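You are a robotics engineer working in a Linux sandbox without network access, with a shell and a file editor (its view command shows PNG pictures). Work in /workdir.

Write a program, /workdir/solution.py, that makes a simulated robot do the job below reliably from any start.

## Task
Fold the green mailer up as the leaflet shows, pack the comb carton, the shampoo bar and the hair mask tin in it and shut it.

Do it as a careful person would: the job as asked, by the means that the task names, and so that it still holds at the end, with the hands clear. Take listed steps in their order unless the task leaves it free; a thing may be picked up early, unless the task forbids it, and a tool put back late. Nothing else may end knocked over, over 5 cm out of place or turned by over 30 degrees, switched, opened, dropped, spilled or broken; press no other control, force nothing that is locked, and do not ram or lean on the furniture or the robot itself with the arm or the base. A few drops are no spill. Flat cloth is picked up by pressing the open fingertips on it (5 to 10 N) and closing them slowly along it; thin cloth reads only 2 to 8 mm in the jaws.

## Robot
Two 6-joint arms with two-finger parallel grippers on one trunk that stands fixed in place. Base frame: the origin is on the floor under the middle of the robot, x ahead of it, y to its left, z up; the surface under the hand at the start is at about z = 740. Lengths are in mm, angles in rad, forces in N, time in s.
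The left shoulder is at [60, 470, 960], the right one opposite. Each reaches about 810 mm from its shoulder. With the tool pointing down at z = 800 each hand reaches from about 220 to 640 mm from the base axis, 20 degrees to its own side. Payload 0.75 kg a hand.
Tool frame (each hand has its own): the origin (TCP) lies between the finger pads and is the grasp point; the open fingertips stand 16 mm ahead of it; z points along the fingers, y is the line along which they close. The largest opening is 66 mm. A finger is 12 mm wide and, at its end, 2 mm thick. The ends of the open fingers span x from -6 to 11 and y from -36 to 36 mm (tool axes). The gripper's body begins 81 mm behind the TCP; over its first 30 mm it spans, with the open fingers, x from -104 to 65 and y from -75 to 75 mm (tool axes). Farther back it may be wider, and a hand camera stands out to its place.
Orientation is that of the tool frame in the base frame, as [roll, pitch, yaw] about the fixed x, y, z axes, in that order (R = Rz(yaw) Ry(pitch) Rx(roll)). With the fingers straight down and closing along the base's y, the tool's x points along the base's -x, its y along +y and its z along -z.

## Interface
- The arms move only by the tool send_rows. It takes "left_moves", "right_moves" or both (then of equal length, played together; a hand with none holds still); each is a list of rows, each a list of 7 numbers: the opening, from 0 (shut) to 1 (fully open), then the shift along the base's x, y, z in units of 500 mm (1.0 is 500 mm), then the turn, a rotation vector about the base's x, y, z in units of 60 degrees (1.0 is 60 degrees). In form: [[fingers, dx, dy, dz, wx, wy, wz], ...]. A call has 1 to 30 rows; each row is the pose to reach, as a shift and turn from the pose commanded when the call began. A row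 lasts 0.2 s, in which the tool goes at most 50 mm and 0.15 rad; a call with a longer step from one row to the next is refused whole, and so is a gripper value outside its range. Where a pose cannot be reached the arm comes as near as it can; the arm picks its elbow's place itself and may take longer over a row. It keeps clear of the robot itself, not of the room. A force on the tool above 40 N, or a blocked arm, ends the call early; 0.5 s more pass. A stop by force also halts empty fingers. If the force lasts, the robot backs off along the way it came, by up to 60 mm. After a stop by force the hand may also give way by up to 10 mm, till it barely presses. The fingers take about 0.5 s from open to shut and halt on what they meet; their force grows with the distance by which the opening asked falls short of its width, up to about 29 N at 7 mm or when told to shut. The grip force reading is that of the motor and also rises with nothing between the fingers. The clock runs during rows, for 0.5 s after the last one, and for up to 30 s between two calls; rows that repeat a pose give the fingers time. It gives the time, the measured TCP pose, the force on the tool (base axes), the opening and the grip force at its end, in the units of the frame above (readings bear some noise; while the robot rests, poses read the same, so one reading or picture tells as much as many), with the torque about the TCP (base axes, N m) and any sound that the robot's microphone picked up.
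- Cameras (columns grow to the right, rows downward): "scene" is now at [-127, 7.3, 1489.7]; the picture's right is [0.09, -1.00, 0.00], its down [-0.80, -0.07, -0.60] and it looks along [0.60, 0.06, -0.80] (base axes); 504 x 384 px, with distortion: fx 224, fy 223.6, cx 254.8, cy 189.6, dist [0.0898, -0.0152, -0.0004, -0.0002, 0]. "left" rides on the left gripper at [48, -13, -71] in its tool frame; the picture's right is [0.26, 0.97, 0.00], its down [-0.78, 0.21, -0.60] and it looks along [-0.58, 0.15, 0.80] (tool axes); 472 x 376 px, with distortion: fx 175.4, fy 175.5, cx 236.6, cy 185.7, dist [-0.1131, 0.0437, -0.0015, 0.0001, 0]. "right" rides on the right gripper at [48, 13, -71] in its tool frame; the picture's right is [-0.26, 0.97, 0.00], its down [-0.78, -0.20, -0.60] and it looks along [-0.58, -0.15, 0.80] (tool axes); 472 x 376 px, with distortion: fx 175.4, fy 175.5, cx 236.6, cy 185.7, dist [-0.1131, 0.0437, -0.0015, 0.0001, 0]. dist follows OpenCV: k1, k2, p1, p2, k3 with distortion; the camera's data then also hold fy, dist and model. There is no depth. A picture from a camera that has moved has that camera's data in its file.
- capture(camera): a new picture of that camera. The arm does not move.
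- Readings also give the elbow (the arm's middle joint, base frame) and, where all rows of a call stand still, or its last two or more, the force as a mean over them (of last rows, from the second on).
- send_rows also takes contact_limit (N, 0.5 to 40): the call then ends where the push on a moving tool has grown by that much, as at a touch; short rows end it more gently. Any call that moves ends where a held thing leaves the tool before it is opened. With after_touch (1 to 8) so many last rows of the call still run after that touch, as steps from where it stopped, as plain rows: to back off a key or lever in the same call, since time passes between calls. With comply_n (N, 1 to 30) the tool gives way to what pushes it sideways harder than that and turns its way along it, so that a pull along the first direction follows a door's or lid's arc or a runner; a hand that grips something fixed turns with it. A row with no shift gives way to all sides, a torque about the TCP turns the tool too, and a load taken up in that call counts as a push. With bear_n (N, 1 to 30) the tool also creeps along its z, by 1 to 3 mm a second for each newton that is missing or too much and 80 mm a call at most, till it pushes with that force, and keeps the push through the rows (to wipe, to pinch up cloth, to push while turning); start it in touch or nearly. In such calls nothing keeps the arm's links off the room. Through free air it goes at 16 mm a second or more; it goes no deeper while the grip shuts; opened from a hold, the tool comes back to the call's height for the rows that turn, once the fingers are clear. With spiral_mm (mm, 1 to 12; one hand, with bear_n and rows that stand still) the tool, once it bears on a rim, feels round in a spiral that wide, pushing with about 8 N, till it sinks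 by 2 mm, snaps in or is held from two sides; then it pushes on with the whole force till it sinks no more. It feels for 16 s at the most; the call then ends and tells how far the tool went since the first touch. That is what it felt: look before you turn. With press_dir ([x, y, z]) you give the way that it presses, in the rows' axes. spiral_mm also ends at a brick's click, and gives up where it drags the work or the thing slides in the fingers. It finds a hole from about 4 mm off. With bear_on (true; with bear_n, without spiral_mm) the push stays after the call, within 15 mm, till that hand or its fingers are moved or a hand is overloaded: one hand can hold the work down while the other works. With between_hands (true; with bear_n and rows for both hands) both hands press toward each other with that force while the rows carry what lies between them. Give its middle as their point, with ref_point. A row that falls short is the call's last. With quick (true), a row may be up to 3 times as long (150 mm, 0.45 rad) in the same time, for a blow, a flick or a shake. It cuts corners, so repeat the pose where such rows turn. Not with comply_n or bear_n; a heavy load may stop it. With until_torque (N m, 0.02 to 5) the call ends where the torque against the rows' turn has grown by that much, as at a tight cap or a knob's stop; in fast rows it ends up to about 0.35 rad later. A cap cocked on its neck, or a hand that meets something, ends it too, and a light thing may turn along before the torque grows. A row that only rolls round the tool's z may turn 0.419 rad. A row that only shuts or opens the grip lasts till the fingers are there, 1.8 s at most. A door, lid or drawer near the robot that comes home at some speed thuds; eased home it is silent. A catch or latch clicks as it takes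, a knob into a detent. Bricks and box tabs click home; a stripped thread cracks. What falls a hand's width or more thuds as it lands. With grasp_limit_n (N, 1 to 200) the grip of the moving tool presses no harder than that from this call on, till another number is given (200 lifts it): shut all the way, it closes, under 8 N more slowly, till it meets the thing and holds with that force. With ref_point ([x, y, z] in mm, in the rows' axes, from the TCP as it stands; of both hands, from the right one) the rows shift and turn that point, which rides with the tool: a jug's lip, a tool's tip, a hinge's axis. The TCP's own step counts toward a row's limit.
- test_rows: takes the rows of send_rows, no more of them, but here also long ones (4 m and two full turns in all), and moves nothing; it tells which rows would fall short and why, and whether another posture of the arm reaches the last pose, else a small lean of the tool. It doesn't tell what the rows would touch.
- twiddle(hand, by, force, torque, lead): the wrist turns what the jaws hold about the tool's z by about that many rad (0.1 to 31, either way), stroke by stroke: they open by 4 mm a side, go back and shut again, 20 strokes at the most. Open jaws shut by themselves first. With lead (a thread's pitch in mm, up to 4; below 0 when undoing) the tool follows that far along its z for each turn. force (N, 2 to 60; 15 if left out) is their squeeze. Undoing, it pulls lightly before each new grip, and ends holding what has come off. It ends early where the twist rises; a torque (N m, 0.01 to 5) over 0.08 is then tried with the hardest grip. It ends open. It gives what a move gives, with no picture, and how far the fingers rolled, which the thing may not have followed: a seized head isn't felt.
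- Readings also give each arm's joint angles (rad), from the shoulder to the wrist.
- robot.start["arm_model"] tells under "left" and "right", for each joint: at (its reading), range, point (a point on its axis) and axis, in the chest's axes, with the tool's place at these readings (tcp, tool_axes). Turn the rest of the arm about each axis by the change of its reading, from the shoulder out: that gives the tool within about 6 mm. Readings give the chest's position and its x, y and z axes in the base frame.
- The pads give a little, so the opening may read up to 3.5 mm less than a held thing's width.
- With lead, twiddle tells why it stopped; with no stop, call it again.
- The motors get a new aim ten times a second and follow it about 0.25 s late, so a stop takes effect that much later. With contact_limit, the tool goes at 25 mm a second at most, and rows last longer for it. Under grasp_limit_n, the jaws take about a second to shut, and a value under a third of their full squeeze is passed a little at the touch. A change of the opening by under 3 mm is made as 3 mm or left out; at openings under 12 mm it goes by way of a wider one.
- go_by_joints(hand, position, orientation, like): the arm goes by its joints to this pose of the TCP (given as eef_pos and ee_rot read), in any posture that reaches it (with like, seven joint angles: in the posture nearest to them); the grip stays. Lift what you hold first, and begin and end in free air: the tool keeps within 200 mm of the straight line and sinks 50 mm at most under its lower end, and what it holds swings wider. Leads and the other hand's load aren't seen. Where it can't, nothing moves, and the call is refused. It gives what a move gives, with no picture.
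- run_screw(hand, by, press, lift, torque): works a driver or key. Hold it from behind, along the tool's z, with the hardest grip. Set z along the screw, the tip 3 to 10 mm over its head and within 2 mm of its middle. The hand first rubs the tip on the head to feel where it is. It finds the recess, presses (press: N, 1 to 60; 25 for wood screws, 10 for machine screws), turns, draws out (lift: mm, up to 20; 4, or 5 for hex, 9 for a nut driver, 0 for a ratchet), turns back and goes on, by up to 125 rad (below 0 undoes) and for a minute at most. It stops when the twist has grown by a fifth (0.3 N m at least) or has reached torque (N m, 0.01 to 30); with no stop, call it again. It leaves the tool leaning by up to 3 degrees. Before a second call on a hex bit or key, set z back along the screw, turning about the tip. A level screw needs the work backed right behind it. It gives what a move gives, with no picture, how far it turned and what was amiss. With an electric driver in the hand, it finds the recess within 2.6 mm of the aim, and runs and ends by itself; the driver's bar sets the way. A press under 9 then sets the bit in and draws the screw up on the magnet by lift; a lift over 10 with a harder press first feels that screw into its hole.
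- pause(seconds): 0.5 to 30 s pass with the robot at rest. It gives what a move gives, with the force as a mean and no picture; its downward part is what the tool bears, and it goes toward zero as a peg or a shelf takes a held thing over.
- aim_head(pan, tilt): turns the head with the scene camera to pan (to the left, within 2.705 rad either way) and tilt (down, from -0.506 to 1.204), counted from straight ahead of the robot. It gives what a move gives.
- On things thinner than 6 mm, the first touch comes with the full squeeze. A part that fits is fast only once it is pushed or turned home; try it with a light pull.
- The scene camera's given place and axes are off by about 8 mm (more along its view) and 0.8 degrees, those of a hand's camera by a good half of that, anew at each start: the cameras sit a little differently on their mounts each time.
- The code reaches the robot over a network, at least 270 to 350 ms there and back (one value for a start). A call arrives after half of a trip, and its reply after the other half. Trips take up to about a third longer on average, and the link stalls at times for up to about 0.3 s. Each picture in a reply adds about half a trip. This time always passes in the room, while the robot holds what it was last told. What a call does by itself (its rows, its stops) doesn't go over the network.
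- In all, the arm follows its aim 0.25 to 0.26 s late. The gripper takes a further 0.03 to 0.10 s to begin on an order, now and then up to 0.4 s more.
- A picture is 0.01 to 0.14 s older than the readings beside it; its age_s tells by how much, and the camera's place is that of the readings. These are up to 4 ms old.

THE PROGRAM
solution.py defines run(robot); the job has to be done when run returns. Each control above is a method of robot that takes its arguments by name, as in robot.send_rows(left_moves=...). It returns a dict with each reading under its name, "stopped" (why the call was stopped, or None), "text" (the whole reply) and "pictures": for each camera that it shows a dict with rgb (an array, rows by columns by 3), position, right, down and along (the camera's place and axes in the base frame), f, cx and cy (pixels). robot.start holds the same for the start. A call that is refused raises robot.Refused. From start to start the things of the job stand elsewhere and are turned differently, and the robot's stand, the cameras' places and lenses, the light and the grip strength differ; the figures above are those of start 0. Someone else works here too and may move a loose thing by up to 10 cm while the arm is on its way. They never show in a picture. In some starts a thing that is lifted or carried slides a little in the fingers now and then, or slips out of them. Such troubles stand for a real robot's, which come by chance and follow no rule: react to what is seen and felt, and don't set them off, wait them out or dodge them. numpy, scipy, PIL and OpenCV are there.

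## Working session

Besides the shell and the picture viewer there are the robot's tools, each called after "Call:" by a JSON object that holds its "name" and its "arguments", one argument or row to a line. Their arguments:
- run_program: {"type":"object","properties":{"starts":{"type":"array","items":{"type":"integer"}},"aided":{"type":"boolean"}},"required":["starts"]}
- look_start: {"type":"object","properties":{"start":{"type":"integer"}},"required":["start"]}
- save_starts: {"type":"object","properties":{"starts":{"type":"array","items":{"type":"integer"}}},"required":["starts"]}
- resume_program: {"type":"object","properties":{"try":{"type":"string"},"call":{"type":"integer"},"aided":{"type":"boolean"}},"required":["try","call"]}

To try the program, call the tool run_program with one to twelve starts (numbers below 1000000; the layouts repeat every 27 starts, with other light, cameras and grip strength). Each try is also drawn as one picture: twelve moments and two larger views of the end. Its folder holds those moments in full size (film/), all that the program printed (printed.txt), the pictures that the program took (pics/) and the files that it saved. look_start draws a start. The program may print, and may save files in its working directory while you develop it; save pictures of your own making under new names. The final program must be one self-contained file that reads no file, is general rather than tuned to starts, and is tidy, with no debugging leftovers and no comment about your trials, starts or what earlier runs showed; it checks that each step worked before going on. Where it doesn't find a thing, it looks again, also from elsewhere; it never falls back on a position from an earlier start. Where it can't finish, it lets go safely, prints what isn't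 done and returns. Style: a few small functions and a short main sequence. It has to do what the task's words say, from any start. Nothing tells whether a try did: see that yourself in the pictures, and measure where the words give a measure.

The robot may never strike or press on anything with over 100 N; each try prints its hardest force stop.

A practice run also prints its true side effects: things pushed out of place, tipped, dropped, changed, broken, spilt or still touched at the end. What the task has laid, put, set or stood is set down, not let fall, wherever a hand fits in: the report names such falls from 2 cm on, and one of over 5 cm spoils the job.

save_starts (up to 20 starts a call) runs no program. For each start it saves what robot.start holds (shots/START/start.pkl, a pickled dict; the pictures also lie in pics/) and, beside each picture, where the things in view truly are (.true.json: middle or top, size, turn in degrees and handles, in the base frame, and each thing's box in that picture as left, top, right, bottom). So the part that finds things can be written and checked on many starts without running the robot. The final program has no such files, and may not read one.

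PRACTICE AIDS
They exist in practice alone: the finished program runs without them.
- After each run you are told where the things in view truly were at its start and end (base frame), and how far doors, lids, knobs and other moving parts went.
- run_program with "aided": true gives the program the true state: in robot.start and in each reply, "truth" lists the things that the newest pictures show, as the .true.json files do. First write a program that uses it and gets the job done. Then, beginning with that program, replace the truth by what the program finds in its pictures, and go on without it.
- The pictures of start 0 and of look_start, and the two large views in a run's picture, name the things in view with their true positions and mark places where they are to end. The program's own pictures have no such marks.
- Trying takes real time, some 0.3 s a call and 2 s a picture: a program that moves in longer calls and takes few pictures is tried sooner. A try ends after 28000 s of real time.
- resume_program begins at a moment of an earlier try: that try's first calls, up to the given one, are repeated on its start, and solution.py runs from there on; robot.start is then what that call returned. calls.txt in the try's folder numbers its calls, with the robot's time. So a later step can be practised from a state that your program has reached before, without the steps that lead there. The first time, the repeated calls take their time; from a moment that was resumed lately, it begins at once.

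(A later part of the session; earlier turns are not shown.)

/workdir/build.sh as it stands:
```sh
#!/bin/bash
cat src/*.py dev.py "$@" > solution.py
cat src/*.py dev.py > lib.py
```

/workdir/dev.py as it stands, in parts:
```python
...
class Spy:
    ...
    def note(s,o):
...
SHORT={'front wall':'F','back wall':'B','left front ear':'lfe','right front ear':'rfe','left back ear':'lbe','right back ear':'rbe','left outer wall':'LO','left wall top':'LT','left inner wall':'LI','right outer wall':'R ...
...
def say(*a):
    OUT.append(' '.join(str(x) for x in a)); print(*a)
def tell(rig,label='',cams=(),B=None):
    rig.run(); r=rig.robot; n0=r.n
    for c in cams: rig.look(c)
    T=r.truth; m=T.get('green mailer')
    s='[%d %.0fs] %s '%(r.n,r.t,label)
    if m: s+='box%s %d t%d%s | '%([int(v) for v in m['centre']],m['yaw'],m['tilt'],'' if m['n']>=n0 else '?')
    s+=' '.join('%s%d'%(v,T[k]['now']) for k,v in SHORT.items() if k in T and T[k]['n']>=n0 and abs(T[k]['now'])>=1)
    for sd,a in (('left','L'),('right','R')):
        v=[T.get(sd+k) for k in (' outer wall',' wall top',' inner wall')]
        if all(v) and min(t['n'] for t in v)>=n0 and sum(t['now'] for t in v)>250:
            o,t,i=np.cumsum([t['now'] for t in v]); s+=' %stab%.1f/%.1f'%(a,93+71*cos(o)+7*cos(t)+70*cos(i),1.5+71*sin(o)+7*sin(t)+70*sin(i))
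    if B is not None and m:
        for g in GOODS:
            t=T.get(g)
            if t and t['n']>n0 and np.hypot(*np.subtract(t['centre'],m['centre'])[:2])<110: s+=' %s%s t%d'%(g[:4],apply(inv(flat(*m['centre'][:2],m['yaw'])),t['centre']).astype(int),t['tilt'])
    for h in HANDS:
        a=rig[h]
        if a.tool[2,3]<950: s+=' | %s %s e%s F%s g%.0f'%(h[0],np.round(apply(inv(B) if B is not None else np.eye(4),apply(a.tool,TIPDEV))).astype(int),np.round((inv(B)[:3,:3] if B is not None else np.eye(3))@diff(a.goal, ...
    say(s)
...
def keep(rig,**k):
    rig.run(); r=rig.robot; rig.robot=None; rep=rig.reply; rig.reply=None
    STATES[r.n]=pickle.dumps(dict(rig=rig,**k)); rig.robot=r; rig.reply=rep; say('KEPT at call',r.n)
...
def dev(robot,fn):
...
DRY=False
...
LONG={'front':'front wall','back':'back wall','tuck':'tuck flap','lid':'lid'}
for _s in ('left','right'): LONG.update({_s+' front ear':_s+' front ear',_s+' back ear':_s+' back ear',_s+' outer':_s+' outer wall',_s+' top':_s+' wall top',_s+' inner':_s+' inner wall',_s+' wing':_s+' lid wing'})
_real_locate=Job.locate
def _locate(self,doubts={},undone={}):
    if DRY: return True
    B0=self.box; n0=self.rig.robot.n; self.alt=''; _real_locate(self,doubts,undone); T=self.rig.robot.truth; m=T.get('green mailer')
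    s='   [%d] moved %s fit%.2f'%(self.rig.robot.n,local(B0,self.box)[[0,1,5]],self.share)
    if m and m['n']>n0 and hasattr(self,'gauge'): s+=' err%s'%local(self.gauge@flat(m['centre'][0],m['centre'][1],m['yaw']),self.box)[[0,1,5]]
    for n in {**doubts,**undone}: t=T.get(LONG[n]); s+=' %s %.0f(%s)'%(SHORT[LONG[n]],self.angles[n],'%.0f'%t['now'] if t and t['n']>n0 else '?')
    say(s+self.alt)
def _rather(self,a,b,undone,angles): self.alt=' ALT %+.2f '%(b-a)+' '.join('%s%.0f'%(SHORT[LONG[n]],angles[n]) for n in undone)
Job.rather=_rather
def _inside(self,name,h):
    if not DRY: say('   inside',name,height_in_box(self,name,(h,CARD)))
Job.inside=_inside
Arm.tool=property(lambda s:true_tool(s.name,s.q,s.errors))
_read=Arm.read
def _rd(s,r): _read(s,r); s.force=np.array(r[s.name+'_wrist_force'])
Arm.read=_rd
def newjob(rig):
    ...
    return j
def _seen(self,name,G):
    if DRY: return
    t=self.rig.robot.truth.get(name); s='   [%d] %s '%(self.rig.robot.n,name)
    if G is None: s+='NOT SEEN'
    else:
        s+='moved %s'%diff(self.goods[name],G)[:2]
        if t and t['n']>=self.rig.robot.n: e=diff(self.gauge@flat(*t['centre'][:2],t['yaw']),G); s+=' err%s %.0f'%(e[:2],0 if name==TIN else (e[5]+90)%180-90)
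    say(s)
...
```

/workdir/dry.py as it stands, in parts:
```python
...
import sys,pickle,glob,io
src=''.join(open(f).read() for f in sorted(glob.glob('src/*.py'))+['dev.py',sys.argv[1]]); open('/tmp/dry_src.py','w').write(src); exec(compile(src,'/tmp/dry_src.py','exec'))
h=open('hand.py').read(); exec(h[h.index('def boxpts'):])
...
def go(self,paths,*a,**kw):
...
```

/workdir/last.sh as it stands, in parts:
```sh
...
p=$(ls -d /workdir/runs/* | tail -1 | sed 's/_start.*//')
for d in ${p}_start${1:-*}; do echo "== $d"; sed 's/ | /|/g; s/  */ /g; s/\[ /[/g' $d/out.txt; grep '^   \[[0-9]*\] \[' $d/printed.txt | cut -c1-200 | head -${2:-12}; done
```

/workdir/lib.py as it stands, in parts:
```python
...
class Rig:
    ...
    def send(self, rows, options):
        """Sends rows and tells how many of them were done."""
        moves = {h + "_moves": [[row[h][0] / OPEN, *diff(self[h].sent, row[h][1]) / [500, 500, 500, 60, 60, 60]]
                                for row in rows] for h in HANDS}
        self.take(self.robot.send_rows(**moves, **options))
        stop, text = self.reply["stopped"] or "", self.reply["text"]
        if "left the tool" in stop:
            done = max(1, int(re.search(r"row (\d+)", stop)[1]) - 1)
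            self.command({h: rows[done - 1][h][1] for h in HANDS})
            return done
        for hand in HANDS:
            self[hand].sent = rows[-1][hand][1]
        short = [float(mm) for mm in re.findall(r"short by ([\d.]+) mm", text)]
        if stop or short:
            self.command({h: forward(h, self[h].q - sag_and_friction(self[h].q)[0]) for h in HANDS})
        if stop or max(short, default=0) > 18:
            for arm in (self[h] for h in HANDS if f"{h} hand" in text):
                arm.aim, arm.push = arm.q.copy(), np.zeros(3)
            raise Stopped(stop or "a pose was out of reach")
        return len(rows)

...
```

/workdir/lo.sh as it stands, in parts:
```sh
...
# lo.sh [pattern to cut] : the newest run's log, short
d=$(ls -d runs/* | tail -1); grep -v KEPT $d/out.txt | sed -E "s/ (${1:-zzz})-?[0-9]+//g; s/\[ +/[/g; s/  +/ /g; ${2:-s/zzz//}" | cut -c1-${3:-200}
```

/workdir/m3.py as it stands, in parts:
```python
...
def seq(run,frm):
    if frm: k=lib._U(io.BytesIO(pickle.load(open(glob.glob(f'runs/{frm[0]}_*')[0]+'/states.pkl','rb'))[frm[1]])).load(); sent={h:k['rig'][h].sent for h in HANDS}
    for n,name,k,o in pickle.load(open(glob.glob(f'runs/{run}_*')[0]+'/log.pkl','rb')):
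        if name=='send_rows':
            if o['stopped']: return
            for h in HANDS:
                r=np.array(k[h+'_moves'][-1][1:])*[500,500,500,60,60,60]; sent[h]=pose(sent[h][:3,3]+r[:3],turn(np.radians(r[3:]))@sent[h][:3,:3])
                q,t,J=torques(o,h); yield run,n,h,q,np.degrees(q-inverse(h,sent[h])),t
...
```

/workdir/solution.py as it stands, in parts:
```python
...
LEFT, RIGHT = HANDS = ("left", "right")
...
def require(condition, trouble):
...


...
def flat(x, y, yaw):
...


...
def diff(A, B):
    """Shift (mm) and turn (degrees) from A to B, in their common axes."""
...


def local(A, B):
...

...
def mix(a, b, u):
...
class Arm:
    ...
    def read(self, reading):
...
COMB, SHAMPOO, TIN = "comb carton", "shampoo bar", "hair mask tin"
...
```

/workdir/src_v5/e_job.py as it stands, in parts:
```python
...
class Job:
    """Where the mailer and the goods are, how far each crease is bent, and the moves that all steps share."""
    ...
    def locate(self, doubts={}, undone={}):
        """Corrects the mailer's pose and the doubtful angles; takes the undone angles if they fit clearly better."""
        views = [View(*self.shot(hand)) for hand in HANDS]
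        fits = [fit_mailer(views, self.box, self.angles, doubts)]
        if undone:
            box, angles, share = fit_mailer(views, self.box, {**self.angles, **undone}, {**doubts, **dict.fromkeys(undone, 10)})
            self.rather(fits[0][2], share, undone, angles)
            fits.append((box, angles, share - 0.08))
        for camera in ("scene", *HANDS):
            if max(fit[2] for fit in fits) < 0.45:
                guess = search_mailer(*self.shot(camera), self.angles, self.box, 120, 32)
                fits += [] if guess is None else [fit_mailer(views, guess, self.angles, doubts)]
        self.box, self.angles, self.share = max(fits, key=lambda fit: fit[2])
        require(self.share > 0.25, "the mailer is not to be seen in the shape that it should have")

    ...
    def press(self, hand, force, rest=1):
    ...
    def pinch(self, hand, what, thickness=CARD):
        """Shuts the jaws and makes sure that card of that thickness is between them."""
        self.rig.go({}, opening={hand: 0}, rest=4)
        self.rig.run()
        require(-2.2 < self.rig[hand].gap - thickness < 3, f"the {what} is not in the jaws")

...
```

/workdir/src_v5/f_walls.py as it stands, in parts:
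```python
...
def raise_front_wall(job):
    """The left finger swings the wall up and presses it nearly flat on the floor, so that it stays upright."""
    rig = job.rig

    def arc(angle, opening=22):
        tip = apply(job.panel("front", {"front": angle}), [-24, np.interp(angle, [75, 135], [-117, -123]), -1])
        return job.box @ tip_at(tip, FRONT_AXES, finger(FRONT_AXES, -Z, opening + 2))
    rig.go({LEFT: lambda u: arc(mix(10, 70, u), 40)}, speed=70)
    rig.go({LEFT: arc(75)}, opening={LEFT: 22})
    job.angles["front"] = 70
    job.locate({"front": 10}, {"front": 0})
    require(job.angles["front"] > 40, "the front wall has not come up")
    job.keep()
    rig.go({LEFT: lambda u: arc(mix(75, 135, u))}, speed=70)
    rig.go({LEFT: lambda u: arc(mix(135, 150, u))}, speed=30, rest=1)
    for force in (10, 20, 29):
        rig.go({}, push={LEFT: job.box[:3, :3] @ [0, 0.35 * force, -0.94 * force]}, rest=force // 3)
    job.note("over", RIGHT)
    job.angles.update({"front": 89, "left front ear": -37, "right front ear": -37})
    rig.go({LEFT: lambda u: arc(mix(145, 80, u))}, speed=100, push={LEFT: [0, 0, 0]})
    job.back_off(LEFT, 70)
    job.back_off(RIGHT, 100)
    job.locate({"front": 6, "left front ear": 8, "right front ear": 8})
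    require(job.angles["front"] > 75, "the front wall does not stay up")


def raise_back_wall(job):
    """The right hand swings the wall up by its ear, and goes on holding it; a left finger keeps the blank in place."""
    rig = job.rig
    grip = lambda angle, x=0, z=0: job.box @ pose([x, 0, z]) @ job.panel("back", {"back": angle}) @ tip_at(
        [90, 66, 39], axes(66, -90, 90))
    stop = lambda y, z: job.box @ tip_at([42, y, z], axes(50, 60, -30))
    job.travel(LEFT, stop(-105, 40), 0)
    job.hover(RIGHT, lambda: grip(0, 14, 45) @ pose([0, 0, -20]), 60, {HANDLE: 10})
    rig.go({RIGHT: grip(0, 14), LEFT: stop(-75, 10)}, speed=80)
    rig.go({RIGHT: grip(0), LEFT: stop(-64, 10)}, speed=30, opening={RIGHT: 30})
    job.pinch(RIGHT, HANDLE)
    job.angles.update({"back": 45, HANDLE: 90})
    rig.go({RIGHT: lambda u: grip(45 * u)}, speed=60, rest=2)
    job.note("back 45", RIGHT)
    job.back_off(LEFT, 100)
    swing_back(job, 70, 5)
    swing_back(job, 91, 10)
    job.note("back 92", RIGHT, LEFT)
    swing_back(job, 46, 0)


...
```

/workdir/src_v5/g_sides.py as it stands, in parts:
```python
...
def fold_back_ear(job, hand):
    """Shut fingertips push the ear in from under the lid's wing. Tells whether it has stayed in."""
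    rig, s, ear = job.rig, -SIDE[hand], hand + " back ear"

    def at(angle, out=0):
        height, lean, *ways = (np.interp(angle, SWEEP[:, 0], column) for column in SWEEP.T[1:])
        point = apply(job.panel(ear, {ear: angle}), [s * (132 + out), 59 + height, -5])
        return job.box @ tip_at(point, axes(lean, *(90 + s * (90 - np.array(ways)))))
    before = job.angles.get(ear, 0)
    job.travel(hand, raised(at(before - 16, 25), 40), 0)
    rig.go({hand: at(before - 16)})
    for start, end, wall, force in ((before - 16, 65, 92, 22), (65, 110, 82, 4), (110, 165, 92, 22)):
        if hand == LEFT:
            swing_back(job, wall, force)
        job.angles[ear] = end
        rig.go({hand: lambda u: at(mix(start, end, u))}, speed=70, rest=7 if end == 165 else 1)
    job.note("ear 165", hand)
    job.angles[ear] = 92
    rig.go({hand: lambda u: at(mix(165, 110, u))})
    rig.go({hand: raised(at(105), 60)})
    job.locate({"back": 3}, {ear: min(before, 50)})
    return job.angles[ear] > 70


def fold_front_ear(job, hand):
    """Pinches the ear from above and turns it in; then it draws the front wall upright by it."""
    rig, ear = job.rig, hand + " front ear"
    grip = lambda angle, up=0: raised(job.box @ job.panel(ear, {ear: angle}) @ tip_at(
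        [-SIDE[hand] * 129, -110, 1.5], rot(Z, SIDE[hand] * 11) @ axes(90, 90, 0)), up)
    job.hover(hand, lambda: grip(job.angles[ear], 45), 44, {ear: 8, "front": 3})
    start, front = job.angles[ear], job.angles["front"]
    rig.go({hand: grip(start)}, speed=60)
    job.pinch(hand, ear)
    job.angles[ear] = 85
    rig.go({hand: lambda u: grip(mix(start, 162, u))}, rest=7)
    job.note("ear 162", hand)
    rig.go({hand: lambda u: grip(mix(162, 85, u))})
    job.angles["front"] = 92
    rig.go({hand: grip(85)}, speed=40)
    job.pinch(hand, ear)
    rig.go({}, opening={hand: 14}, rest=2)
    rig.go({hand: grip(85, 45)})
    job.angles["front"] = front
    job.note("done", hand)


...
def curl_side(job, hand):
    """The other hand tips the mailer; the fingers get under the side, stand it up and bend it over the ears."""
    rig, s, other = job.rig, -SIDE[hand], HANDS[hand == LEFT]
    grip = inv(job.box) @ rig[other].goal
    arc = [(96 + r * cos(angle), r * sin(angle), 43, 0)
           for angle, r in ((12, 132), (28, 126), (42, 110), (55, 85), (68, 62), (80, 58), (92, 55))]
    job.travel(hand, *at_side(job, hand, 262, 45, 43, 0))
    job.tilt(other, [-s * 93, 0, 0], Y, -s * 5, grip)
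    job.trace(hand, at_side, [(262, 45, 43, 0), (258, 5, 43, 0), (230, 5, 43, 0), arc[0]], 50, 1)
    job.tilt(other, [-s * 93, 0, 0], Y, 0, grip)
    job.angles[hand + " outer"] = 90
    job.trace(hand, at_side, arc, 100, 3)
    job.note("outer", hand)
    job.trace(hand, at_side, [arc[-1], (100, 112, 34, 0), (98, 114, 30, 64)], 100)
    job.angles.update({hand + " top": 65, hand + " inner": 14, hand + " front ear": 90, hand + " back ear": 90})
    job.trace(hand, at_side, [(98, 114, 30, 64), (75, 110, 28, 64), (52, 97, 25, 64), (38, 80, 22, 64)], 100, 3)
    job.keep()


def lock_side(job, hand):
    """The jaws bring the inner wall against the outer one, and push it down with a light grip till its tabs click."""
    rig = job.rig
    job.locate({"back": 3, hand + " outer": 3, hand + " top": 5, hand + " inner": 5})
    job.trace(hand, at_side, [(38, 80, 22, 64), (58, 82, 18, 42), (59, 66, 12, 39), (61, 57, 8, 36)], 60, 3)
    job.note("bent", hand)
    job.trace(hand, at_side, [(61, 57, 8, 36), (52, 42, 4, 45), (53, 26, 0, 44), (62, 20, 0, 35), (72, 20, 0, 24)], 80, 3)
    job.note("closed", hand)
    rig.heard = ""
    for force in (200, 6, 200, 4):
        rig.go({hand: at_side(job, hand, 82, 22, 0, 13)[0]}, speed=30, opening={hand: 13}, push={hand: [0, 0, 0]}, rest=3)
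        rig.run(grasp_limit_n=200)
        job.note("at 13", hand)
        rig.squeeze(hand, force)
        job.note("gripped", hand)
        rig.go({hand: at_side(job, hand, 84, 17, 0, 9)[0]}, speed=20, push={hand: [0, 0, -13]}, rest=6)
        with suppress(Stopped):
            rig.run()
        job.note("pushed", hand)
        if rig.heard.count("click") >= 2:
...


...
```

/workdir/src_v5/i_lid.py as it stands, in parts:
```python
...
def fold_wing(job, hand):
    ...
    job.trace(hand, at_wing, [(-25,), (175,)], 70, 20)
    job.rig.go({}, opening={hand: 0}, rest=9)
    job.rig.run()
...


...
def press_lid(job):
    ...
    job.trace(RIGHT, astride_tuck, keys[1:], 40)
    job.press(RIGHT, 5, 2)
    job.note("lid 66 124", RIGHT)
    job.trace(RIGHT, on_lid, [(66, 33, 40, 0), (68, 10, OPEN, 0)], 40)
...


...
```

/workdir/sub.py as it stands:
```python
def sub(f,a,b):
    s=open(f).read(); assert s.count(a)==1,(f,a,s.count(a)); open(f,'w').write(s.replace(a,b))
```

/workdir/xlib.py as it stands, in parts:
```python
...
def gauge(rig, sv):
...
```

```bash
cd /workdir; cat > strip.py <<'EOF'
from sub import sub
import re,glob
sub('src/f_walls.py','rest=force // 3)','rest=force // 2)')
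sub('src/f_walls.py','''    rig.go({RIGHT: lambda u: grip(45 * u)}, speed=60, rest=2)
''','''    rig.go({RIGHT: lambda u: grip(45 * u)}, speed=60, rest=4)
''')
sub('src/f_walls.py','''    job.note("back 92", RIGHT, LEFT)
''','''    job.press(RIGHT, 10, 8)
''')
sub('src/g_sides.py','rest=7 if end == 165 else 1)','rest=12 if end == 165 else 1)')
sub('src/g_sides.py','grip(mix(start, 162, u))}, rest=7)','grip(mix(start, 162, u))}, rest=12)')
sub('src/g_sides.py','''    job.note("outer", hand)
''','''    rig.go({}, rest=4)
''')
sub('src/g_sides.py','''    job.note("bent", hand)
''','''    rig.go({}, rest=6)
''')
sub('src/g_sides.py','''    job.note("closed", hand)
''','''    rig.run()
''')
sub('src/i_lid.py','''    job.press(RIGHT, 5, 2)
''','''    job.press(RIGHT, 5, 7)
''')
sub('src/i_lid.py','job.rig.go({}, opening={hand: 0}, rest=9)','job.rig.go({}, opening={hand: 0}, rest=11)')
for f in glob.glob('src/*.py'):
    L=[l for l in open(f) if not re.match(r'\s+(job\.(note|keep|seen|inside)|self\.rather)\(',l)]
    open(f,'w').write(''.join(L))
sub('src/e_job.py','''        self.box, self.angles, self.share = max(fits, key=lambda fit: fit[2])
        require(self.share > 0.25,''','''        self.box, self.angles, share = max(fits, key=lambda fit: fit[2])
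        require(share > 0.25,''')
EOF
python3 strip.py; diff -r src_v5 src | grep -c '^[<>]'; cp dev.py dev_v5.py
python3 - <<'EOF'
s=open('/workdir/dev.py').read()
s=s.replace('''def tell(rig,label='',cams=(),B=None):
    rig.run(); r=rig.robot; n0=r.n
''','''def tell(rig,label='',cams=(),B=None,flush=True):
    if flush: rig.run()
    r=rig.robot; n0=r.n-(0 if flush else 1)
''')
s=s.replace("rig.run(); r=rig.robot; rig.robot=None","r=rig.robot; rig.robot=None")
a=s.index('_real_locate=Job.locate'); b=s.index('Arm.tool=')
s=s[:a]+'''_real_locate=Job.locate
_fit=fit_mailer; FITS=[]
def fit_mailer(*a):
    r=_fit(*a); FITS.append(r); return r
def _locate(self,doubts={},undone={}):
    if DRY: return True
    B0=self.box; n0=self.rig.robot.n; del FITS[:]
    try: _real_locate(self,doubts,undone)
    finally:
        T=self.rig.robot.truth; m=T.get('green mailer')
        s='   [%d] moved %s fit%.2f'%(self.rig.robot.n,local(B0,self.box)[[0,1,5]],max([f[2] for f in FITS] or [0]))
        if m and m['n']>n0 and hasattr(self,'gauge'): s+=' err%s'%local(self.gauge@flat(m['centre'][0],m['centre'][1],m['yaw']),self.box)[[0,1,5]]
        for n in {**doubts,**undone}: t=T.get(LONG[n]); s+=' %s %.0f(%s)'%(SHORT[LONG[n]],self.angles.get(n,0),'%.0f'%t['now'] if t and t['n']>n0 else '?')
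        if undone and len(FITS)>1: s+=' ALT %+.2f '%(FITS[1][2]-FITS[0][2])+' '.join('%s%.0f'%(SHORT[LONG[n]],FITS[1][1][n]) for n in undone)
        say(s); tell(self.rig,sys._getframe(1).f_code.co_name.replace('hover',sys._getframe(2).f_code.co_name),(),self.box,False)
'''+s[b:]
a=s.index('def _seen')
s=s[:a]+'''_find_good=find_good; CUR=[None]
def find_good(name,*a):
    G=_find_good(name,*a); self=CUR[0]
    if DRY or self is None: return G
    t=self.rig.robot.truth.get(name); s='   [%d] %s '%(self.rig.robot.n,name)
    if G is None: s+='NOT SEEN'
    else:
        if name in self.goods: s+='moved %s'%diff(self.goods[name],G)[:2]
        if t and t['n']>=self.rig.robot.n and hasattr(self,'gauge'): e=diff(self.gauge@flat(*t['centre'][:2],t['yaw']),G); s+=' err%s %.0f'%(e[:2],0 if name==TIN else (e[5]+90)%180-90)
    say(s); return G
Job.note=_note; Job.locate=_locate
def _wrap(name):
    f=globals()[name]
    def g(job,*a,**k):
        CUR[0]=job
        if not DRY: say('>>',name,*[x for x in a if isinstance(x,str)]); keep(job.rig,j=job)
        else: tell(job.rig,'before '+name)
        r=f(job,*a,**k)
        if r is False: say('FALSE',name)
        return r
    globals()[name]=g
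for _n in 'set_aside raise_walls peel_handle take_handle under_front_wall raise_front_wall raise_back_wall fold_left_side fold_right_side fold_back_ear fold_front_ear curl_side lock_side press_side pack pack_good shut crease_tuck fold_wing shut_lid'.split(): _wrap(_n)
STEPS=[(n,globals()[f.__name__]) for n,f in STEPS]
'''
open('/workdir/dev.py','w').write(s)
EOF
cat > e40.py <<'EOF'
def main(rig,j=None):
    j=j or newjob(rig)
    for name,step in STEPS[globals().get('FROM',0):]: step(j)
    if not DRY: j.note('end','scene',LEFT,RIGHT)
def run(robot): dev(robot,main)
EOF
python3 dry.py e40.py L 0 | tail -30; tail -8 dry.py; ./build.sh e40.py; python3 -c "import ast;ast.parse(open('solution.py').read())"
```

```text
59
  116s before take_handle {'r.fing-back': 1} 
  145s before raise_front_wall {'l.fing-front': 5, 'r.fing-floor': 9, 'r.fing-back': 9} 
  157s before raise_back_wall {'l.fing-front': 0, 'l.rail-front': 0, 'l.rail-left front ear': 0, 'l.cam-front': 9} 
  178s before fold_left_side {'l.low': 17, 'r.low': 16, 'r.cam-lid': 0, 'r.cam-right wing': 0, 'r.fing-back': 0, 'r.fing-lid': 0, 'r.fing-right wing': 0, 'r.rail-lid': 0, 'r.rail-right wing': 0, 'r.body-lid': 0, 'r.body-tuck': 0, 'r.body-right wing': 0, 'r.mount-right front ear': 7, 'r.mount-lid': 0, 'r.mount-tuck': 2, 'r.mount-right wing': 1} 
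  189s before fold_back_ear {'r.fing-back': 1, 'r.fing-lid': 2, 'r.fing-right wing': 5, 'r.rail-lid': 7, 'r.rail-right wing': 0, 'r.cam-lid': 0, 'r.cam-tuck': 5, 'r.cam-right wing': 0, 'r.mount-front': 9, 'r.mount-right front ear': 6} 
  206s before fold_front_ear {'hh': 26, 'r.mount-front': 9, 'r.mount-right front ear': 6, 'r.cam-lid': 0, 'r.cam-right wing': 0, 'r.fing-back': 0, 'r.fing-lid': 0, 'r.fing-right wing': 0, 'r.rail-lid': 0, 'r.rail-right wing': 0, 'r.body-lid': 0, 'r.body-tuck': 0, 'r.body-right wing': 0, 'r.mount-lid': 5, 'r.mount-tuck': 4, 'r.mount-right wing': 8} 
  238s before curl_side {'l.fing-front': 0} 
  255s before lock_side {'l.low': 19, 'r.mount-right front ear': 9} 
  277s before press_side {'l.rail-left inner': 9} 
  301s before fold_front_ear {'hh': 24, 'r.fing-right wing': 9} 
  336s before curl_side {'hh': 26, 'r.fing-front': 0, 'r.fing-right wing': 9, 'r.rail-tuck': 4, 'l.fing-front': 0} 
  351s before lock_side {'r.low': 19} 
  380s before press_side {'r.rail-right inner': 9, 'l.cam-lid': 0, 'l.cam-left wing': 1} 
  412s before pack_good {'r.mount-tuck': 0, 'r.fing-right wing': 0, 'r.rail-lid': 0, 'r.fing-front': 8, 'r.fing-lid': 6} 
  477s before crease_tuck {'l.fing-front': 4} 
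  500s before fold_wing {'r.rail-right wing': 5, 'r.fing-tuck': 0} 
FALSE fold_wing
  516s before fold_wing {'r.fing-right wing': 0, 'r.rail-right wing': 0, 'r.fing-lid': 1, 'r.cam-right wing': 5, 'r.mount-right wing': 2} 
FALSE fold_wing
  549s before fold_wing {'r.fing-right wing': 0, 'r.rail-right wing': 0, 'r.fing-lid': 1, 'r.cam-right wing': 5, 'r.mount-right wing': 2, 'r.fing-front': 4} 
FALSE fold_wing
  564s before fold_wing {'l.fing-left wing': 0, 'l.rail-left wing': 0, 'l.fing-lid': 1, 'l.cam-left wing': 5, 'l.mount-left wing': 2} 
FALSE fold_wing
  594s before shut_lid {'l.fing-left wing': 0, 'l.rail-left wing': 0, 'l.fing-lid': 1, 'l.cam-left wing': 5, 'l.mount-left wing': 2} 
  622s end {'r.fing-tuck': 0, 'r.fing-lid': 0, 'r.rail-tuck': 0, 'r.cam-tuck': 0} 
0 rows time 622
def keep(rig,**k): tell(rig,'keep')
say=lambda *a: print(*a) if not str(a[0]).startswith('  ') else None
if sys.argv[2]=='L': KS=[(n,lambda n=n:ideal(n)) for n in map(int,sys.argv[3:] or range(27))]
else: KS=[(0,lambda:_U(io.BytesIO(pickle.load(open(glob.glob(f'runs/{sys.argv[2]}*')[0]+'/states.pkl','rb'))[int(sys.argv[3])])).load())]
for n,f in KS:
    k=f(); JOB[0]=k['j']; ROWS[0]=0
    try: main(**k); tell(k['rig'],'end'); print(n,'rows time %.0f'%(ROWS[0]*.2))
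    except Failed as e: print(n,'FAILED',e,traceback.extract_tb(e.__traceback__)[-2].name,traceback.extract_tb(e.__traceback__)[-2].lineno)
```

```bash
cd /workdir; python3 - <<'EOF'
from sub import sub
sub('dev.py',"if r is False: say","if r is not None and not r: say")
EOF
cat > an.py <<'EOF'
# an.py [RUN] : one compact story per start
import sys,glob,re
run=sys.argv[1] if len(sys.argv)>1 else sorted(glob.glob('runs/*'))[-1][5:8]
def val(l,k):
    m=re.search(r'(?<![A-Za-z])'+k+r'(-?\d+)',l.split('|')[1] if '|' in l else ''); return m[1] if m else '_'
KEYS={'peel_handle':'rbe','raise_front_wall':'F','fold_left_side':'B F','fold_back_ear':'lbe rbe','lock_side':'LT RT','put_in':'','shut_lid':'lid tuck lw rw','end':'lid tuck F B LT RT lw rw'}
for d in sorted(glob.glob(f'runs/{run}_*')):
    try: L=open(d+'/out.txt').read().splitlines()
    except Exception: print(d,'no log'); continue
    o=[]; kept=[]; step=''
    for l in L:
        m=re.match(r'\[(\d+) (\d+)s\] (.*?) box',l)
        if m:
            lab=m[3]; k=KEYS.get(lab)
            if k: o.append(''.join(w[0] for w in lab.split('_'))+':'+'/'.join(val(l,x) for x in k.split()))
            if lab=='end': o.append(m[2]+'s')
            g=re.findall(r'(?:comb|sham|hair)\[.*?\] t\d+',l)
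            if g and lab=='shut_lid' and not any('comb[' in x or 'hair[' in x for x in o): o.append(re.sub(r'\[ +','[',re.sub(' +',' ',' '.join(g))))
        m=re.search(r'\[(\d+)\] moved (\[.*?\]).*fit([\d.]+)(?: err(\[.*?\]))?',l)
        if m:
            f=lambda s:max(abs(float(x)) for x in s[1:-1].split())
            if float(m[3])<0.5 or f(m[2])>12 or (m[4] and f(m[4])>5): o.append('{%s mv%.0f fit%s err%s}'%(m[1],f(m[2]),m[3],'%.0f'%f(m[4]) if m[4] else '?'))
        if 'ALT' in l and float(re.search(r'ALT (\S+)',l)[1])>0: o.append('A'+re.search(r'ALT (\S+)',l)[1].replace('0.','.'))
        if 'NOT SEEN' in l or l.startswith(('EXC','FALSE')): o.append('\n  '+l.strip()[:260]+'\n  ')
        if l.startswith('>>'): step=l[3:]
        if l.startswith('KEPT'): kept.append(step+'@'+l.split()[-1])
    P=[l.strip() for l in open(d+'/printed.txt') if re.match(r'   \[\d+\] \[',l)]
    extra=[l[:150] for l in P if 'left the tool' not in l and 'heard: click' not in l]
    bad=any(l.startswith(('EXC','FALSE')) for l in L)
    print(d[5:],' '.join(o),'clicks',[l[1:l.index(']')] for l in P for _ in range(l.count('click'))],kept[-4:] if bad else '',*extra[:4])
EOF
./build.sh e40.py
```

```text
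(no output)
```

Call:
{"name": "run_program", "arguments": {
  "starts": [116,122,123,124,125,126],
  "aided": true
}}

```text
start 116: the program ran to its end; ended at 974 s after 328 calls; force stops 0; side effects: none; picture: runs/080_start116/film.png
truly, at the start (base frame, mm): green mailer middle [353.0, -99.0, 741.0], turned -116.0 degrees; comb carton middle [586.0, 181.0, 748.0], turned -138.0 degrees; green mailer inside top [357.0, -101.0, 743.0], turned -116.0 degrees; shampoo bar middle [316.0, 224.0, 750.0], turned 36.0 degrees; hair mask tin middle [472.0, 226.0, 749.0], turned 7.0 degrees; green mailer left inner wall middle [445.0, 85.0, 741.0], turned to 0.0 degrees (shut 90.0, open 0.0); green mailer front wall middle [269.0, -57.0, 741.0], turned to 0.0 degrees (shut 90.0, open 0.0); green mailer left outer wall middle [411.0, 16.0, 741.0], turned to -0.0 degrees (shut 90.0, open 0.0); green mailer back wall middle [438.0, -141.0, 741.0], turned to -0.0 degrees (shut 90.0, open 0.0); green mailer left front ear middle [322.0, 46.0, 741.0], turned to -0.0 degrees (shut 90.0, open 0.0); green mailer left wall top middle [428.0, 51.0, 741.0], turned to 0.0 degrees (shut 90.0, open 0.0); green mailer left back ear middle [488.0, -36.0, 741.0], turned to 0.0 degrees (shut 90.0, open 0.0); green mailer right outer wall middle [296.0, -215.0, 741.0], turned to -0.0 degrees (shut 90.0, open 0.0); green mailer right front ear middle [218.0, -162.0, 741.0], turned to -0.0 degrees (shut 90.0, open 0.0); green mailer right back ear middle [385.0, -245.0, 741.0], turned to 0.0 degrees (shut 90.0, open 0.0); green mailer right wall top middle [278.0, -249.0, 741.0], turned to 0.0 degrees (shut 90.0, open 0.0)
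truly, at the end (base frame, mm): green mailer middle [492.0, -6.0, 741.0], turned -71.0 degrees; green mailer left wall top middle [463.0, 79.0, 813.0], turned to 87.8 degrees (shut 90.0, open 0.0); green mailer left lid wing middle [464.0, 66.0, 827.0], turned to 98.8 degrees (shut 90.0, open 0.0); green mailer left outer wall middle [462.0, 82.0, 777.0], turned to 89.6 degrees (shut 90.0, open 0.0); green mailer tuck flap middle [435.0, -26.0, 868.0], turned to 65.2 degrees (shut 90.0, open 0.0); green mailer right outer wall middle [522.0, -95.0, 777.0], turned to 89.6 degrees (shut 90.0, open 0.0); green mailer front wall middle [437.0, -25.0, 777.0], turned to 90.6 degrees (shut 90.0, open 0.0); green mailer lid middle [505.0, -2.0, 848.0], turned to 51.4 degrees (shut 90.0, open 0.0); green mailer back wall middle [548.0, 12.0, 777.0], turned to 90.5 degrees (shut 90.0, open 0.0)
truly, parts that move: green mailer left inner wall turns from 90 (shut) to 0 (open) degrees: 0 at the start, 0 to 110.7 on the way, 91.6 at the end; green mailer front wall turns from 90 (shut) to 0 (open) degrees: 0 at the start, 0 to 152.3 on the way, 90.6 at the end; green mailer left outer wall turns from 90 (shut) to 0 (open) degrees: -0 at the start, -0 to 90.3 on the way, 89.6 at the end; green mailer back wall turns from 90 (shut) to 0 (open) degrees: -0 at the start, -0.6 to 92.3 on the way, 90.5 at the end; green mailer left front ear turns from 90 (shut) to 0 (open) degrees: -0 at the start, -46.3 to 123.1 on the way, 89.5 at the end; green mailer left wall top turns from 90 (shut) to 0 (open) degrees: 0 at the start, 0 to 97.3 on the way, 87.8 at the end; green mailer left back ear turns from 90 (shut) to 0 (open) degrees: 0 at the start, 0 to 102.9 on the way, 89.5 at the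 end; green mailer right outer wall turns from 90 (shut) to 0 (open) degrees: -0 at the start, -0.3 to 90.3 on the way, 89.6 at the end

start 122: the program ran to its end; ended at 949 s after 310 calls; force stops 0; side effects: none; picture: runs/080_start122/film.png
truly, at the start (base frame, mm): green mailer middle [395.0, -198.0, 741.0], turned -115.0 degrees; comb carton middle [409.0, 223.0, 748.0], turned 167.0 degrees; green mailer inside top [399.0, -200.0, 743.0], turned -115.0 degrees; shampoo bar middle [312.0, 139.0, 750.0], turned -13.0 degrees; hair mask tin middle [516.0, 129.0, 749.0], turned -156.0 degrees; green mailer front wall middle [310.0, -159.0, 741.0], turned to 0.0 degrees (shut 90.0, open 0.0); green mailer right outer wall middle [341.0, -316.0, 741.0], turned to -0.0 degrees (shut 90.0, open 0.0); green mailer right front ear middle [262.0, -265.0, 741.0], turned to -0.0 degrees (shut 90.0, open 0.0); green mailer back wall middle [481.0, -238.0, 741.0], turned to -0.0 degrees (shut 90.0, open 0.0); green mailer left outer wall middle [449.0, -81.0, 741.0], turned to -0.0 degrees (shut 90.0, open 0.0); green mailer left front ear middle [359.0, -54.0, 741.0], turned to -0.0 degrees (shut 90.0, open 0.0); green mailer right wall top middle [325.0, -351.0, 741.0], turned to 0.0 degrees (shut 90.0, open 0.0); green mailer right back ear middle [431.0, -343.0, 741.0], turned to 0.0 degrees (shut 90.0, open 0.0); green mailer left inner wall middle [481.0, -11.0, 741.0], turned to 0.0 degrees (shut 90.0, open 0.0); green mailer left back ear middle [528.0, -132.0, 741.0], turned to 0.0 degrees (shut 90.0, open 0.0); green mailer left wall top middle [465.0, -46.0, 741.0], turned to 0.0 degrees (shut 90.0, open 0.0)
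truly, at the end (base frame, mm): green mailer right wall top middle [441.0, -116.0, 812.0], turned to 91.8 degrees (shut 90.0, open 0.0); green mailer right outer wall middle [441.0, -119.0, 777.0], turned to 89.6 degrees (shut 90.0, open 0.0); green mailer left wall top middle [419.0, 63.0, 813.0], turned to 90.2 degrees (shut 90.0, open 0.0); green mailer left outer wall middle [419.0, 67.0, 777.0], turned to 89.6 degrees (shut 90.0, open 0.0); green mailer lid middle [430.0, -26.0, 810.0], turned to 91.2 degrees (shut 90.0, open 0.0); green mailer front wall middle [371.0, -33.0, 777.0], turned to 89.3 degrees (shut 90.0, open 0.0)
truly, parts that move: green mailer front wall turns from 90 (shut) to 0 (open) degrees: 0 at the start, 0 to 159.8 on the way, 89.3 at the end; green mailer right outer wall turns from 90 (shut) to 0 (open) degrees: -0 at the start, -0.2 to 90.3 on the way, 89.6 at the end; green mailer right front ear turns from 90 (shut) to 0 (open) degrees: -0 at the start, -72.6 to 123.4 on the way, 89.5 at the end; green mailer back wall turns from 90 (shut) to 0 (open) degrees: -0 at the start, -0.5 to 92.3 on the way, 91.1 at the end; green mailer left outer wall turns from 90 (shut) to 0 (open) degrees: -0 at the start, -0 to 90.3 on the way, 89.6 at the end; green mailer left front ear turns from 90 (shut) to 0 (open) degrees: -0 at the start, -72.6 to 126.7 on the way, 89.5 at the end; green mailer right wall top turns from 90 (shut) to 0 (open) degrees: 0 at the start, 0 to 92.8 on the way, 91.8 at the end; green mailer right back ear turns from 90 (shut) to 0 (open) degrees: 0 at the start, 0 to 160 on the way, 89.5 at the end

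start 123: the program ran to its end; ended at 943 s after 306 calls; force stops 0; side effects: none; picture: runs/080_start123/film.png
truly, at the start (base frame, mm): green mailer middle [319.0, -130.0, 741.0], turned -63.0 degrees; comb carton middle [566.0, 238.0, 748.0], turned -43.0 degrees; green mailer inside top [323.0, -128.0, 743.0], turned -63.0 degrees; shampoo bar middle [293.0, 233.0, 750.0], turned 2.0 degrees; hair mask tin middle [386.0, 181.0, 749.0], turned -169.0 degrees; green mailer back wall middle [403.0, -87.0, 741.0], turned to -0.0 degrees (shut 90.0, open 0.0); green mailer left lid wing middle [436.0, 52.0, 741.0], turned to 0.0 degrees (shut 90.0, open 0.0); green mailer left back ear middle [349.0, 16.0, 741.0], turned to 0.0 degrees (shut 90.0, open 0.0); green mailer left outer wall middle [260.0, -15.0, 741.0], turned to -0.0 degrees (shut 90.0, open 0.0); green mailer front wall middle [235.0, -173.0, 741.0], turned to 0.0 degrees (shut 90.0, open 0.0); green mailer right back ear middle [455.0, -191.0, 741.0], turned to 0.0 degrees (shut 90.0, open 0.0); green mailer right outer wall middle [378.0, -245.0, 741.0], turned to -0.0 degrees (shut 90.0, open 0.0); green mailer lid middle [486.0, -44.0, 741.0], turned to -0.0 degrees (shut 90.0, open 0.0); green mailer left wall top middle [242.0, 19.0, 741.0], turned to 0.0 degrees (shut 90.0, open 0.0); green mailer left front ear middle [183.0, -69.0, 741.0], turned to -0.0 degrees (shut 90.0, open 0.0); green mailer right front ear middle [290.0, -276.0, 741.0], turned to -0.0 degrees (shut 90.0, open 0.0)
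truly, at the end (base frame, mm): green mailer right wall top middle [441.0, -114.0, 813.0], turned to 89.9 degrees (shut 90.0, open 0.0); green mailer right outer wall middle [442.0, -118.0, 777.0], turned to 89.6 degrees (shut 90.0, open 0.0); green mailer right inner wall middle [441.0, -111.0, 778.0], turned to 89.5 degrees (shut 90.0, open 0.0); green mailer left wall top middle [424.0, 65.0, 813.0], turned to 89.7 degrees (shut 90.0, open 0.0); green mailer left outer wall middle [424.0, 68.0, 777.0], turned to 89.6 degrees (shut 90.0, open 0.0); green mailer left inner wall middle [425.0, 61.0, 778.0], turned to 89.7 degrees (shut 90.0, open 0.0); green mailer lid middle [433.0, -25.0, 810.0], turned to 91.2 degrees (shut 90.0, open 0.0); green mailer front wall middle [374.0, -30.0, 777.0], turned to 89.3 degrees (shut 90.0, open 0.0)
truly, parts that move: green mailer back wall turns from 90 (shut) to 0 (open) degrees: -0 at the start, -0.5 to 92.3 on the way, 91.1 at the end; green mailer left lid wing turns from 90 (shut) to 0 (open) degrees: 0 at the start, -1.1 to 172 on the way, 98.7 at the end; green mailer left back ear turns from 90 (shut) to 0 (open) degrees: 0 at the start, 0 to 105.2 on the way, 89.5 at the end; green mailer left outer wall turns from 90 (shut) to 0 (open) degrees: -0 at the start, -0 to 90.3 on the way, 89.6 at the end; green mailer front wall turns from 90 (shut) to 0 (open) degrees: 0 at the start, 0 to 155.8 on the way, 89.3 at the end; green mailer right back ear turns from 90 (shut) to 0 (open) degrees: 0 at the start, 0 to 159.3 on the way, 89.5 at the end; green mailer right outer wall turns from 90 (shut) to 0 (open) degrees: -0 at the start, -0.1 to 90.3 on the way, 89.6 at the end; green mailer lid turns from 90 (shut)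 to 0 (open) degrees: -0 at the start, -1.4 to 91.2 on the way, 91.2 at the end

start 124: the program ran to its end; ended at 942 s after 305 calls; force stops 0; side effects: none; picture: runs/080_start124/film.png
truly, at the start (base frame, mm): green mailer middle [312.0, -93.0, 741.0], turned -67.0 degrees; comb carton middle [424.0, 240.0, 748.0], turned -109.0 degrees; green mailer inside top [315.0, -92.0, 743.0], turned -67.0 degrees; shampoo bar middle [603.0, 223.0, 750.0], turned -158.0 degrees; hair mask tin middle [333.0, 206.0, 749.0], turned 160.0 degrees; green mailer back wall middle [399.0, -56.0, 741.0], turned to -0.0 degrees (shut 90.0, open 0.0); green mailer left back ear middle [351.0, 50.0, 741.0], turned to 0.0 degrees (shut 90.0, open 0.0); green mailer left outer wall middle [261.0, 25.0, 741.0], turned to -0.0 degrees (shut 90.0, open 0.0); green mailer right back ear middle [443.0, -164.0, 741.0], turned to 0.0 degrees (shut 90.0, open 0.0); green mailer front wall middle [225.0, -131.0, 741.0], turned to 0.0 degrees (shut 90.0, open 0.0); green mailer lid middle [484.0, -19.0, 741.0], turned to -0.0 degrees (shut 90.0, open 0.0); green mailer right outer wall middle [363.0, -212.0, 741.0], turned to -0.0 degrees (shut 90.0, open 0.0); green mailer left wall top middle [245.0, 61.0, 741.0], turned to 0.0 degrees (shut 90.0, open 0.0); green mailer left front ear middle [180.0, -23.0, 741.0], turned to -0.0 degrees (shut 90.0, open 0.0); green mailer left lid wing middle [441.0, 80.0, 741.0], turned to 0.0 degrees (shut 90.0, open 0.0); green mailer right wall top middle [378.0, -248.0, 741.0], turned to 0.0 degrees (shut 90.0, open 0.0)
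truly, at the end (base frame, mm): green mailer right wall top middle [444.0, -121.0, 812.0], turned to 90.5 degrees (shut 90.0, open 0.0); green mailer right outer wall middle [444.0, -124.0, 777.0], turned to 89.6 degrees (shut 90.0, open 0.0); green mailer left wall top middle [420.0, 58.0, 813.0], turned to 86.1 degrees (shut 90.0, open 0.0); green mailer left outer wall middle [419.0, 61.0, 777.0], turned to 89.6 degrees (shut 90.0, open 0.0); green mailer left inner wall middle [420.0, 54.0, 778.0], turned to 93.3 degrees (shut 90.0, open 0.0); green mailer lid middle [432.0, -32.0, 810.0], turned to 91.2 degrees (shut 90.0, open 0.0); green mailer front wall middle [373.0, -40.0, 777.0], turned to 89.3 degrees (shut 90.0, open 0.0)
truly, parts that move: green mailer back wall turns from 90 (shut) to 0 (open) degrees: -0 at the start, -0.6 to 92.4 on the way, 91.1 at the end; green mailer left back ear turns from 90 (shut) to 0 (open) degrees: 0 at the start, 0 to 106.7 on the way, 89.5 at the end; green mailer left outer wall turns from 90 (shut) to 0 (open) degrees: -0 at the start, -0 to 90.3 on the way, 89.6 at the end; green mailer right back ear turns from 90 (shut) to 0 (open) degrees: 0 at the start, 0 to 160.5 on the way, 89.5 at the end; green mailer front wall turns from 90 (shut) to 0 (open) degrees: 0 at the start, 0 to 155.3 on the way, 89.3 at the end; green mailer lid turns from 90 (shut) to 0 (open) degrees: -0 at the start, -1.5 to 91.2 on the way, 91.2 at the end; green mailer right outer wall turns from 90 (shut) to 0 (open) degrees: -0 at the start, -0.1 to 90.3 on the way, 89.6 at the end; green mailer left wall top turns from 90 (shut) to 0 (open) degrees: 0 at the start, 0 to 97 on the way, 86.1 at the end

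start 125: the program ran to its end; ended at 914 s after 294 calls; force stops 0; side effects: none; picture: runs/080_start125/film.png
truly, at the start (base frame, mm): green mailer middle [290.0, -83.0, 741.0], turned -103.0 degrees; comb carton middle [592.0, 120.0, 748.0], turned 5.0 degrees; green mailer inside top [293.0, -84.0, 743.0], turned -103.0 degrees; shampoo bar middle [332.0, 210.0, 750.0], turned -171.0 degrees; hair mask tin middle [489.0, 219.0, 749.0], turned 0.0 degrees; green mailer back wall middle [382.0, -104.0, 741.0], turned to -0.0 degrees (shut 90.0, open 0.0); green mailer left back ear middle [407.0, 10.0, 741.0], turned to 0.0 degrees (shut 90.0, open 0.0); green mailer left outer wall middle [319.0, 43.0, 741.0], turned to -0.0 degrees (shut 90.0, open 0.0); green mailer lid middle [472.0, -125.0, 741.0], turned to -0.0 degrees (shut 90.0, open 0.0); green mailer right back ear middle [354.0, -217.0, 741.0], turned to 0.0 degrees (shut 90.0, open 0.0); green mailer front wall middle [198.0, -61.0, 741.0], turned to 0.0 degrees (shut 90.0, open 0.0); green mailer left inner wall middle [336.0, 118.0, 741.0], turned to 0.0 degrees (shut 90.0, open 0.0); green mailer right outer wall middle [260.0, -208.0, 741.0], turned to -0.0 degrees (shut 90.0, open 0.0); green mailer left wall top middle [327.0, 81.0, 741.0], turned to 0.0 degrees (shut 90.0, open 0.0); green mailer left lid wing middle [497.0, -19.0, 741.0], turned to 0.0 degrees (shut 90.0, open 0.0); green mailer left front ear middle [225.0, 52.0, 741.0], turned to -0.0 degrees (shut 90.0, open 0.0)
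truly, at the end (base frame, mm): green mailer right wall top middle [442.0, -116.0, 812.0], turned to 90.4 degrees (shut 90.0, open 0.0); green mailer right outer wall middle [442.0, -119.0, 777.0], turned to 89.6 degrees (shut 90.0, open 0.0); green mailer left wall top middle [424.0, 64.0, 813.0], turned to 88.7 degrees (shut 90.0, open 0.0); green mailer left outer wall middle [423.0, 67.0, 777.0], turned to 89.6 degrees (shut 90.0, open 0.0); green mailer left inner wall middle [424.0, 60.0, 778.0], turned to 90.7 degrees (shut 90.0, open 0.0); green mailer lid middle [433.0, -26.0, 810.0], turned to 91.3 degrees (shut 90.0, open 0.0); green mailer front wall middle [374.0, -32.0, 777.0], turned to 89.3 degrees (shut 90.0, open 0.0)
truly, parts that move: green mailer back wall turns from 90 (shut) to 0 (open) degrees: -0 at the start, -0.5 to 92.3 on the way, 91 at the end; green mailer left back ear turns from 90 (shut) to 0 (open) degrees: 0 at the start, 0 to 108.3 on the way, 89.5 at the end; green mailer left outer wall turns from 90 (shut) to 0 (open) degrees: -0 at the start, -0 to 90.3 on the way, 89.6 at the end; green mailer lid turns from 90 (shut) to 0 (open) degrees: -0 at the start, -1.4 to 91.3 on the way, 91.3 at the end; green mailer right back ear turns from 90 (shut) to 0 (open) degrees: 0 at the start, 0 to 154.7 on the way, 89.5 at the end; green mailer front wall turns from 90 (shut) to 0 (open) degrees: 0 at the start, 0 to 159.2 on the way, 89.3 at the end; green mailer left inner wall turns from 90 (shut) to 0 (open) degrees: 0 at the start, 0 to 107.3 on the way, 90.7 at the end; green mailer right outer wall turns from 90 (shut) to 0 (open) degrees: -0 at the start, -0.1 to 90.3 on the way, 89.6 at the end

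start 126: the program ran to its end; ended at 919 s after 312 calls; force stops 0; side effects: none; picture: runs/080_start126/film.png
truly, at the start (base frame, mm): green mailer middle [289.0, -91.0, 741.0], turned -72.0 degrees; comb carton middle [525.0, 113.0, 748.0], turned -7.0 degrees; green mailer inside top [292.0, -90.0, 743.0], turned -72.0 degrees; shampoo bar middle [459.0, 200.0, 750.0], turned 132.0 degrees; hair mask tin middle [367.0, 179.0, 749.0], turned 91.0 degrees; green mailer right outer wall middle [329.0, -214.0, 741.0], turned to -0.0 degrees (shut 90.0, open 0.0); green mailer back wall middle [378.0, -62.0, 741.0], turned to -0.0 degrees (shut 90.0, open 0.0); green mailer right back ear middle [414.0, -173.0, 741.0], turned to 0.0 degrees (shut 90.0, open 0.0); green mailer right wall top middle [341.0, -251.0, 741.0], turned to 0.0 degrees (shut 90.0, open 0.0); green mailer front wall middle [199.0, -121.0, 741.0], turned to 0.0 degrees (shut 90.0, open 0.0); green mailer right front ear middle [237.0, -231.0, 741.0], turned to -0.0 degrees (shut 90.0, open 0.0); green mailer right inner wall middle [353.0, -287.0, 741.0], turned to 0.0 degrees (shut 90.0, open 0.0); green mailer lid middle [466.0, -32.0, 741.0], turned to -0.0 degrees (shut 90.0, open 0.0); green mailer left outer wall middle [248.0, 31.0, 741.0], turned to -0.0 degrees (shut 90.0, open 0.0); green mailer left back ear middle [340.0, 48.0, 741.0], turned to 0.0 degrees (shut 90.0, open 0.0); green mailer right lid wing middle [501.0, -135.0, 741.0], turned to 0.0 degrees (shut 90.0, open 0.0)
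truly, at the end (base frame, mm): green mailer right wall top middle [433.0, -120.0, 813.0], turned to 89.4 degrees (shut 90.0, open 0.0); green mailer right outer wall middle [433.0, -123.0, 777.0], turned to 89.6 degrees (shut 90.0, open 0.0); green mailer left wall top middle [411.0, 59.0, 813.0], turned to 89.4 degrees (shut 90.0, open 0.0); green mailer left outer wall middle [411.0, 62.0, 777.0], turned to 89.6 degrees (shut 90.0, open 0.0); green mailer lid middle [422.0, -31.0, 810.0], turned to 91.2 degrees (shut 90.0, open 0.0); green mailer front wall middle [363.0, -38.0, 777.0], turned to 89.3 degrees (shut 90.0, open 0.0)
truly, parts that move: green mailer right outer wall turns from 90 (shut) to 0 (open) degrees: -0 at the start, -0.2 to 90.3 on the way, 89.6 at the end; green mailer back wall turns from 90 (shut) to 0 (open) degrees: -0 at the start, -0.1 to 92.3 on the way, 91.1 at the end; green mailer right back ear turns from 90 (shut) to 0 (open) degrees: 0 at the start, 0 to 161.4 on the way, 89.5 at the end; green mailer right wall top turns from 90 (shut) to 0 (open) degrees: 0 at the start, 0 to 97.8 on the way, 89.4 at the end; green mailer front wall turns from 90 (shut) to 0 (open) degrees: 0 at the start, 0 to 159.6 on the way, 89.3 at the end; green mailer right front ear turns from 90 (shut) to 0 (open) degrees: -0 at the start, -71.8 to 122.3 on the way, 89.5 at the end; green mailer right inner wall turns from 90 (shut) to 0 (open) degrees: 0 at the start, 0 to 110.4 on the way, 90 at the end; green mailer lid turns from 90 (shut) to 0 (open) degrees: -0 at the start, -1.5 to 91.2 on the way, 91.2 at the end
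```

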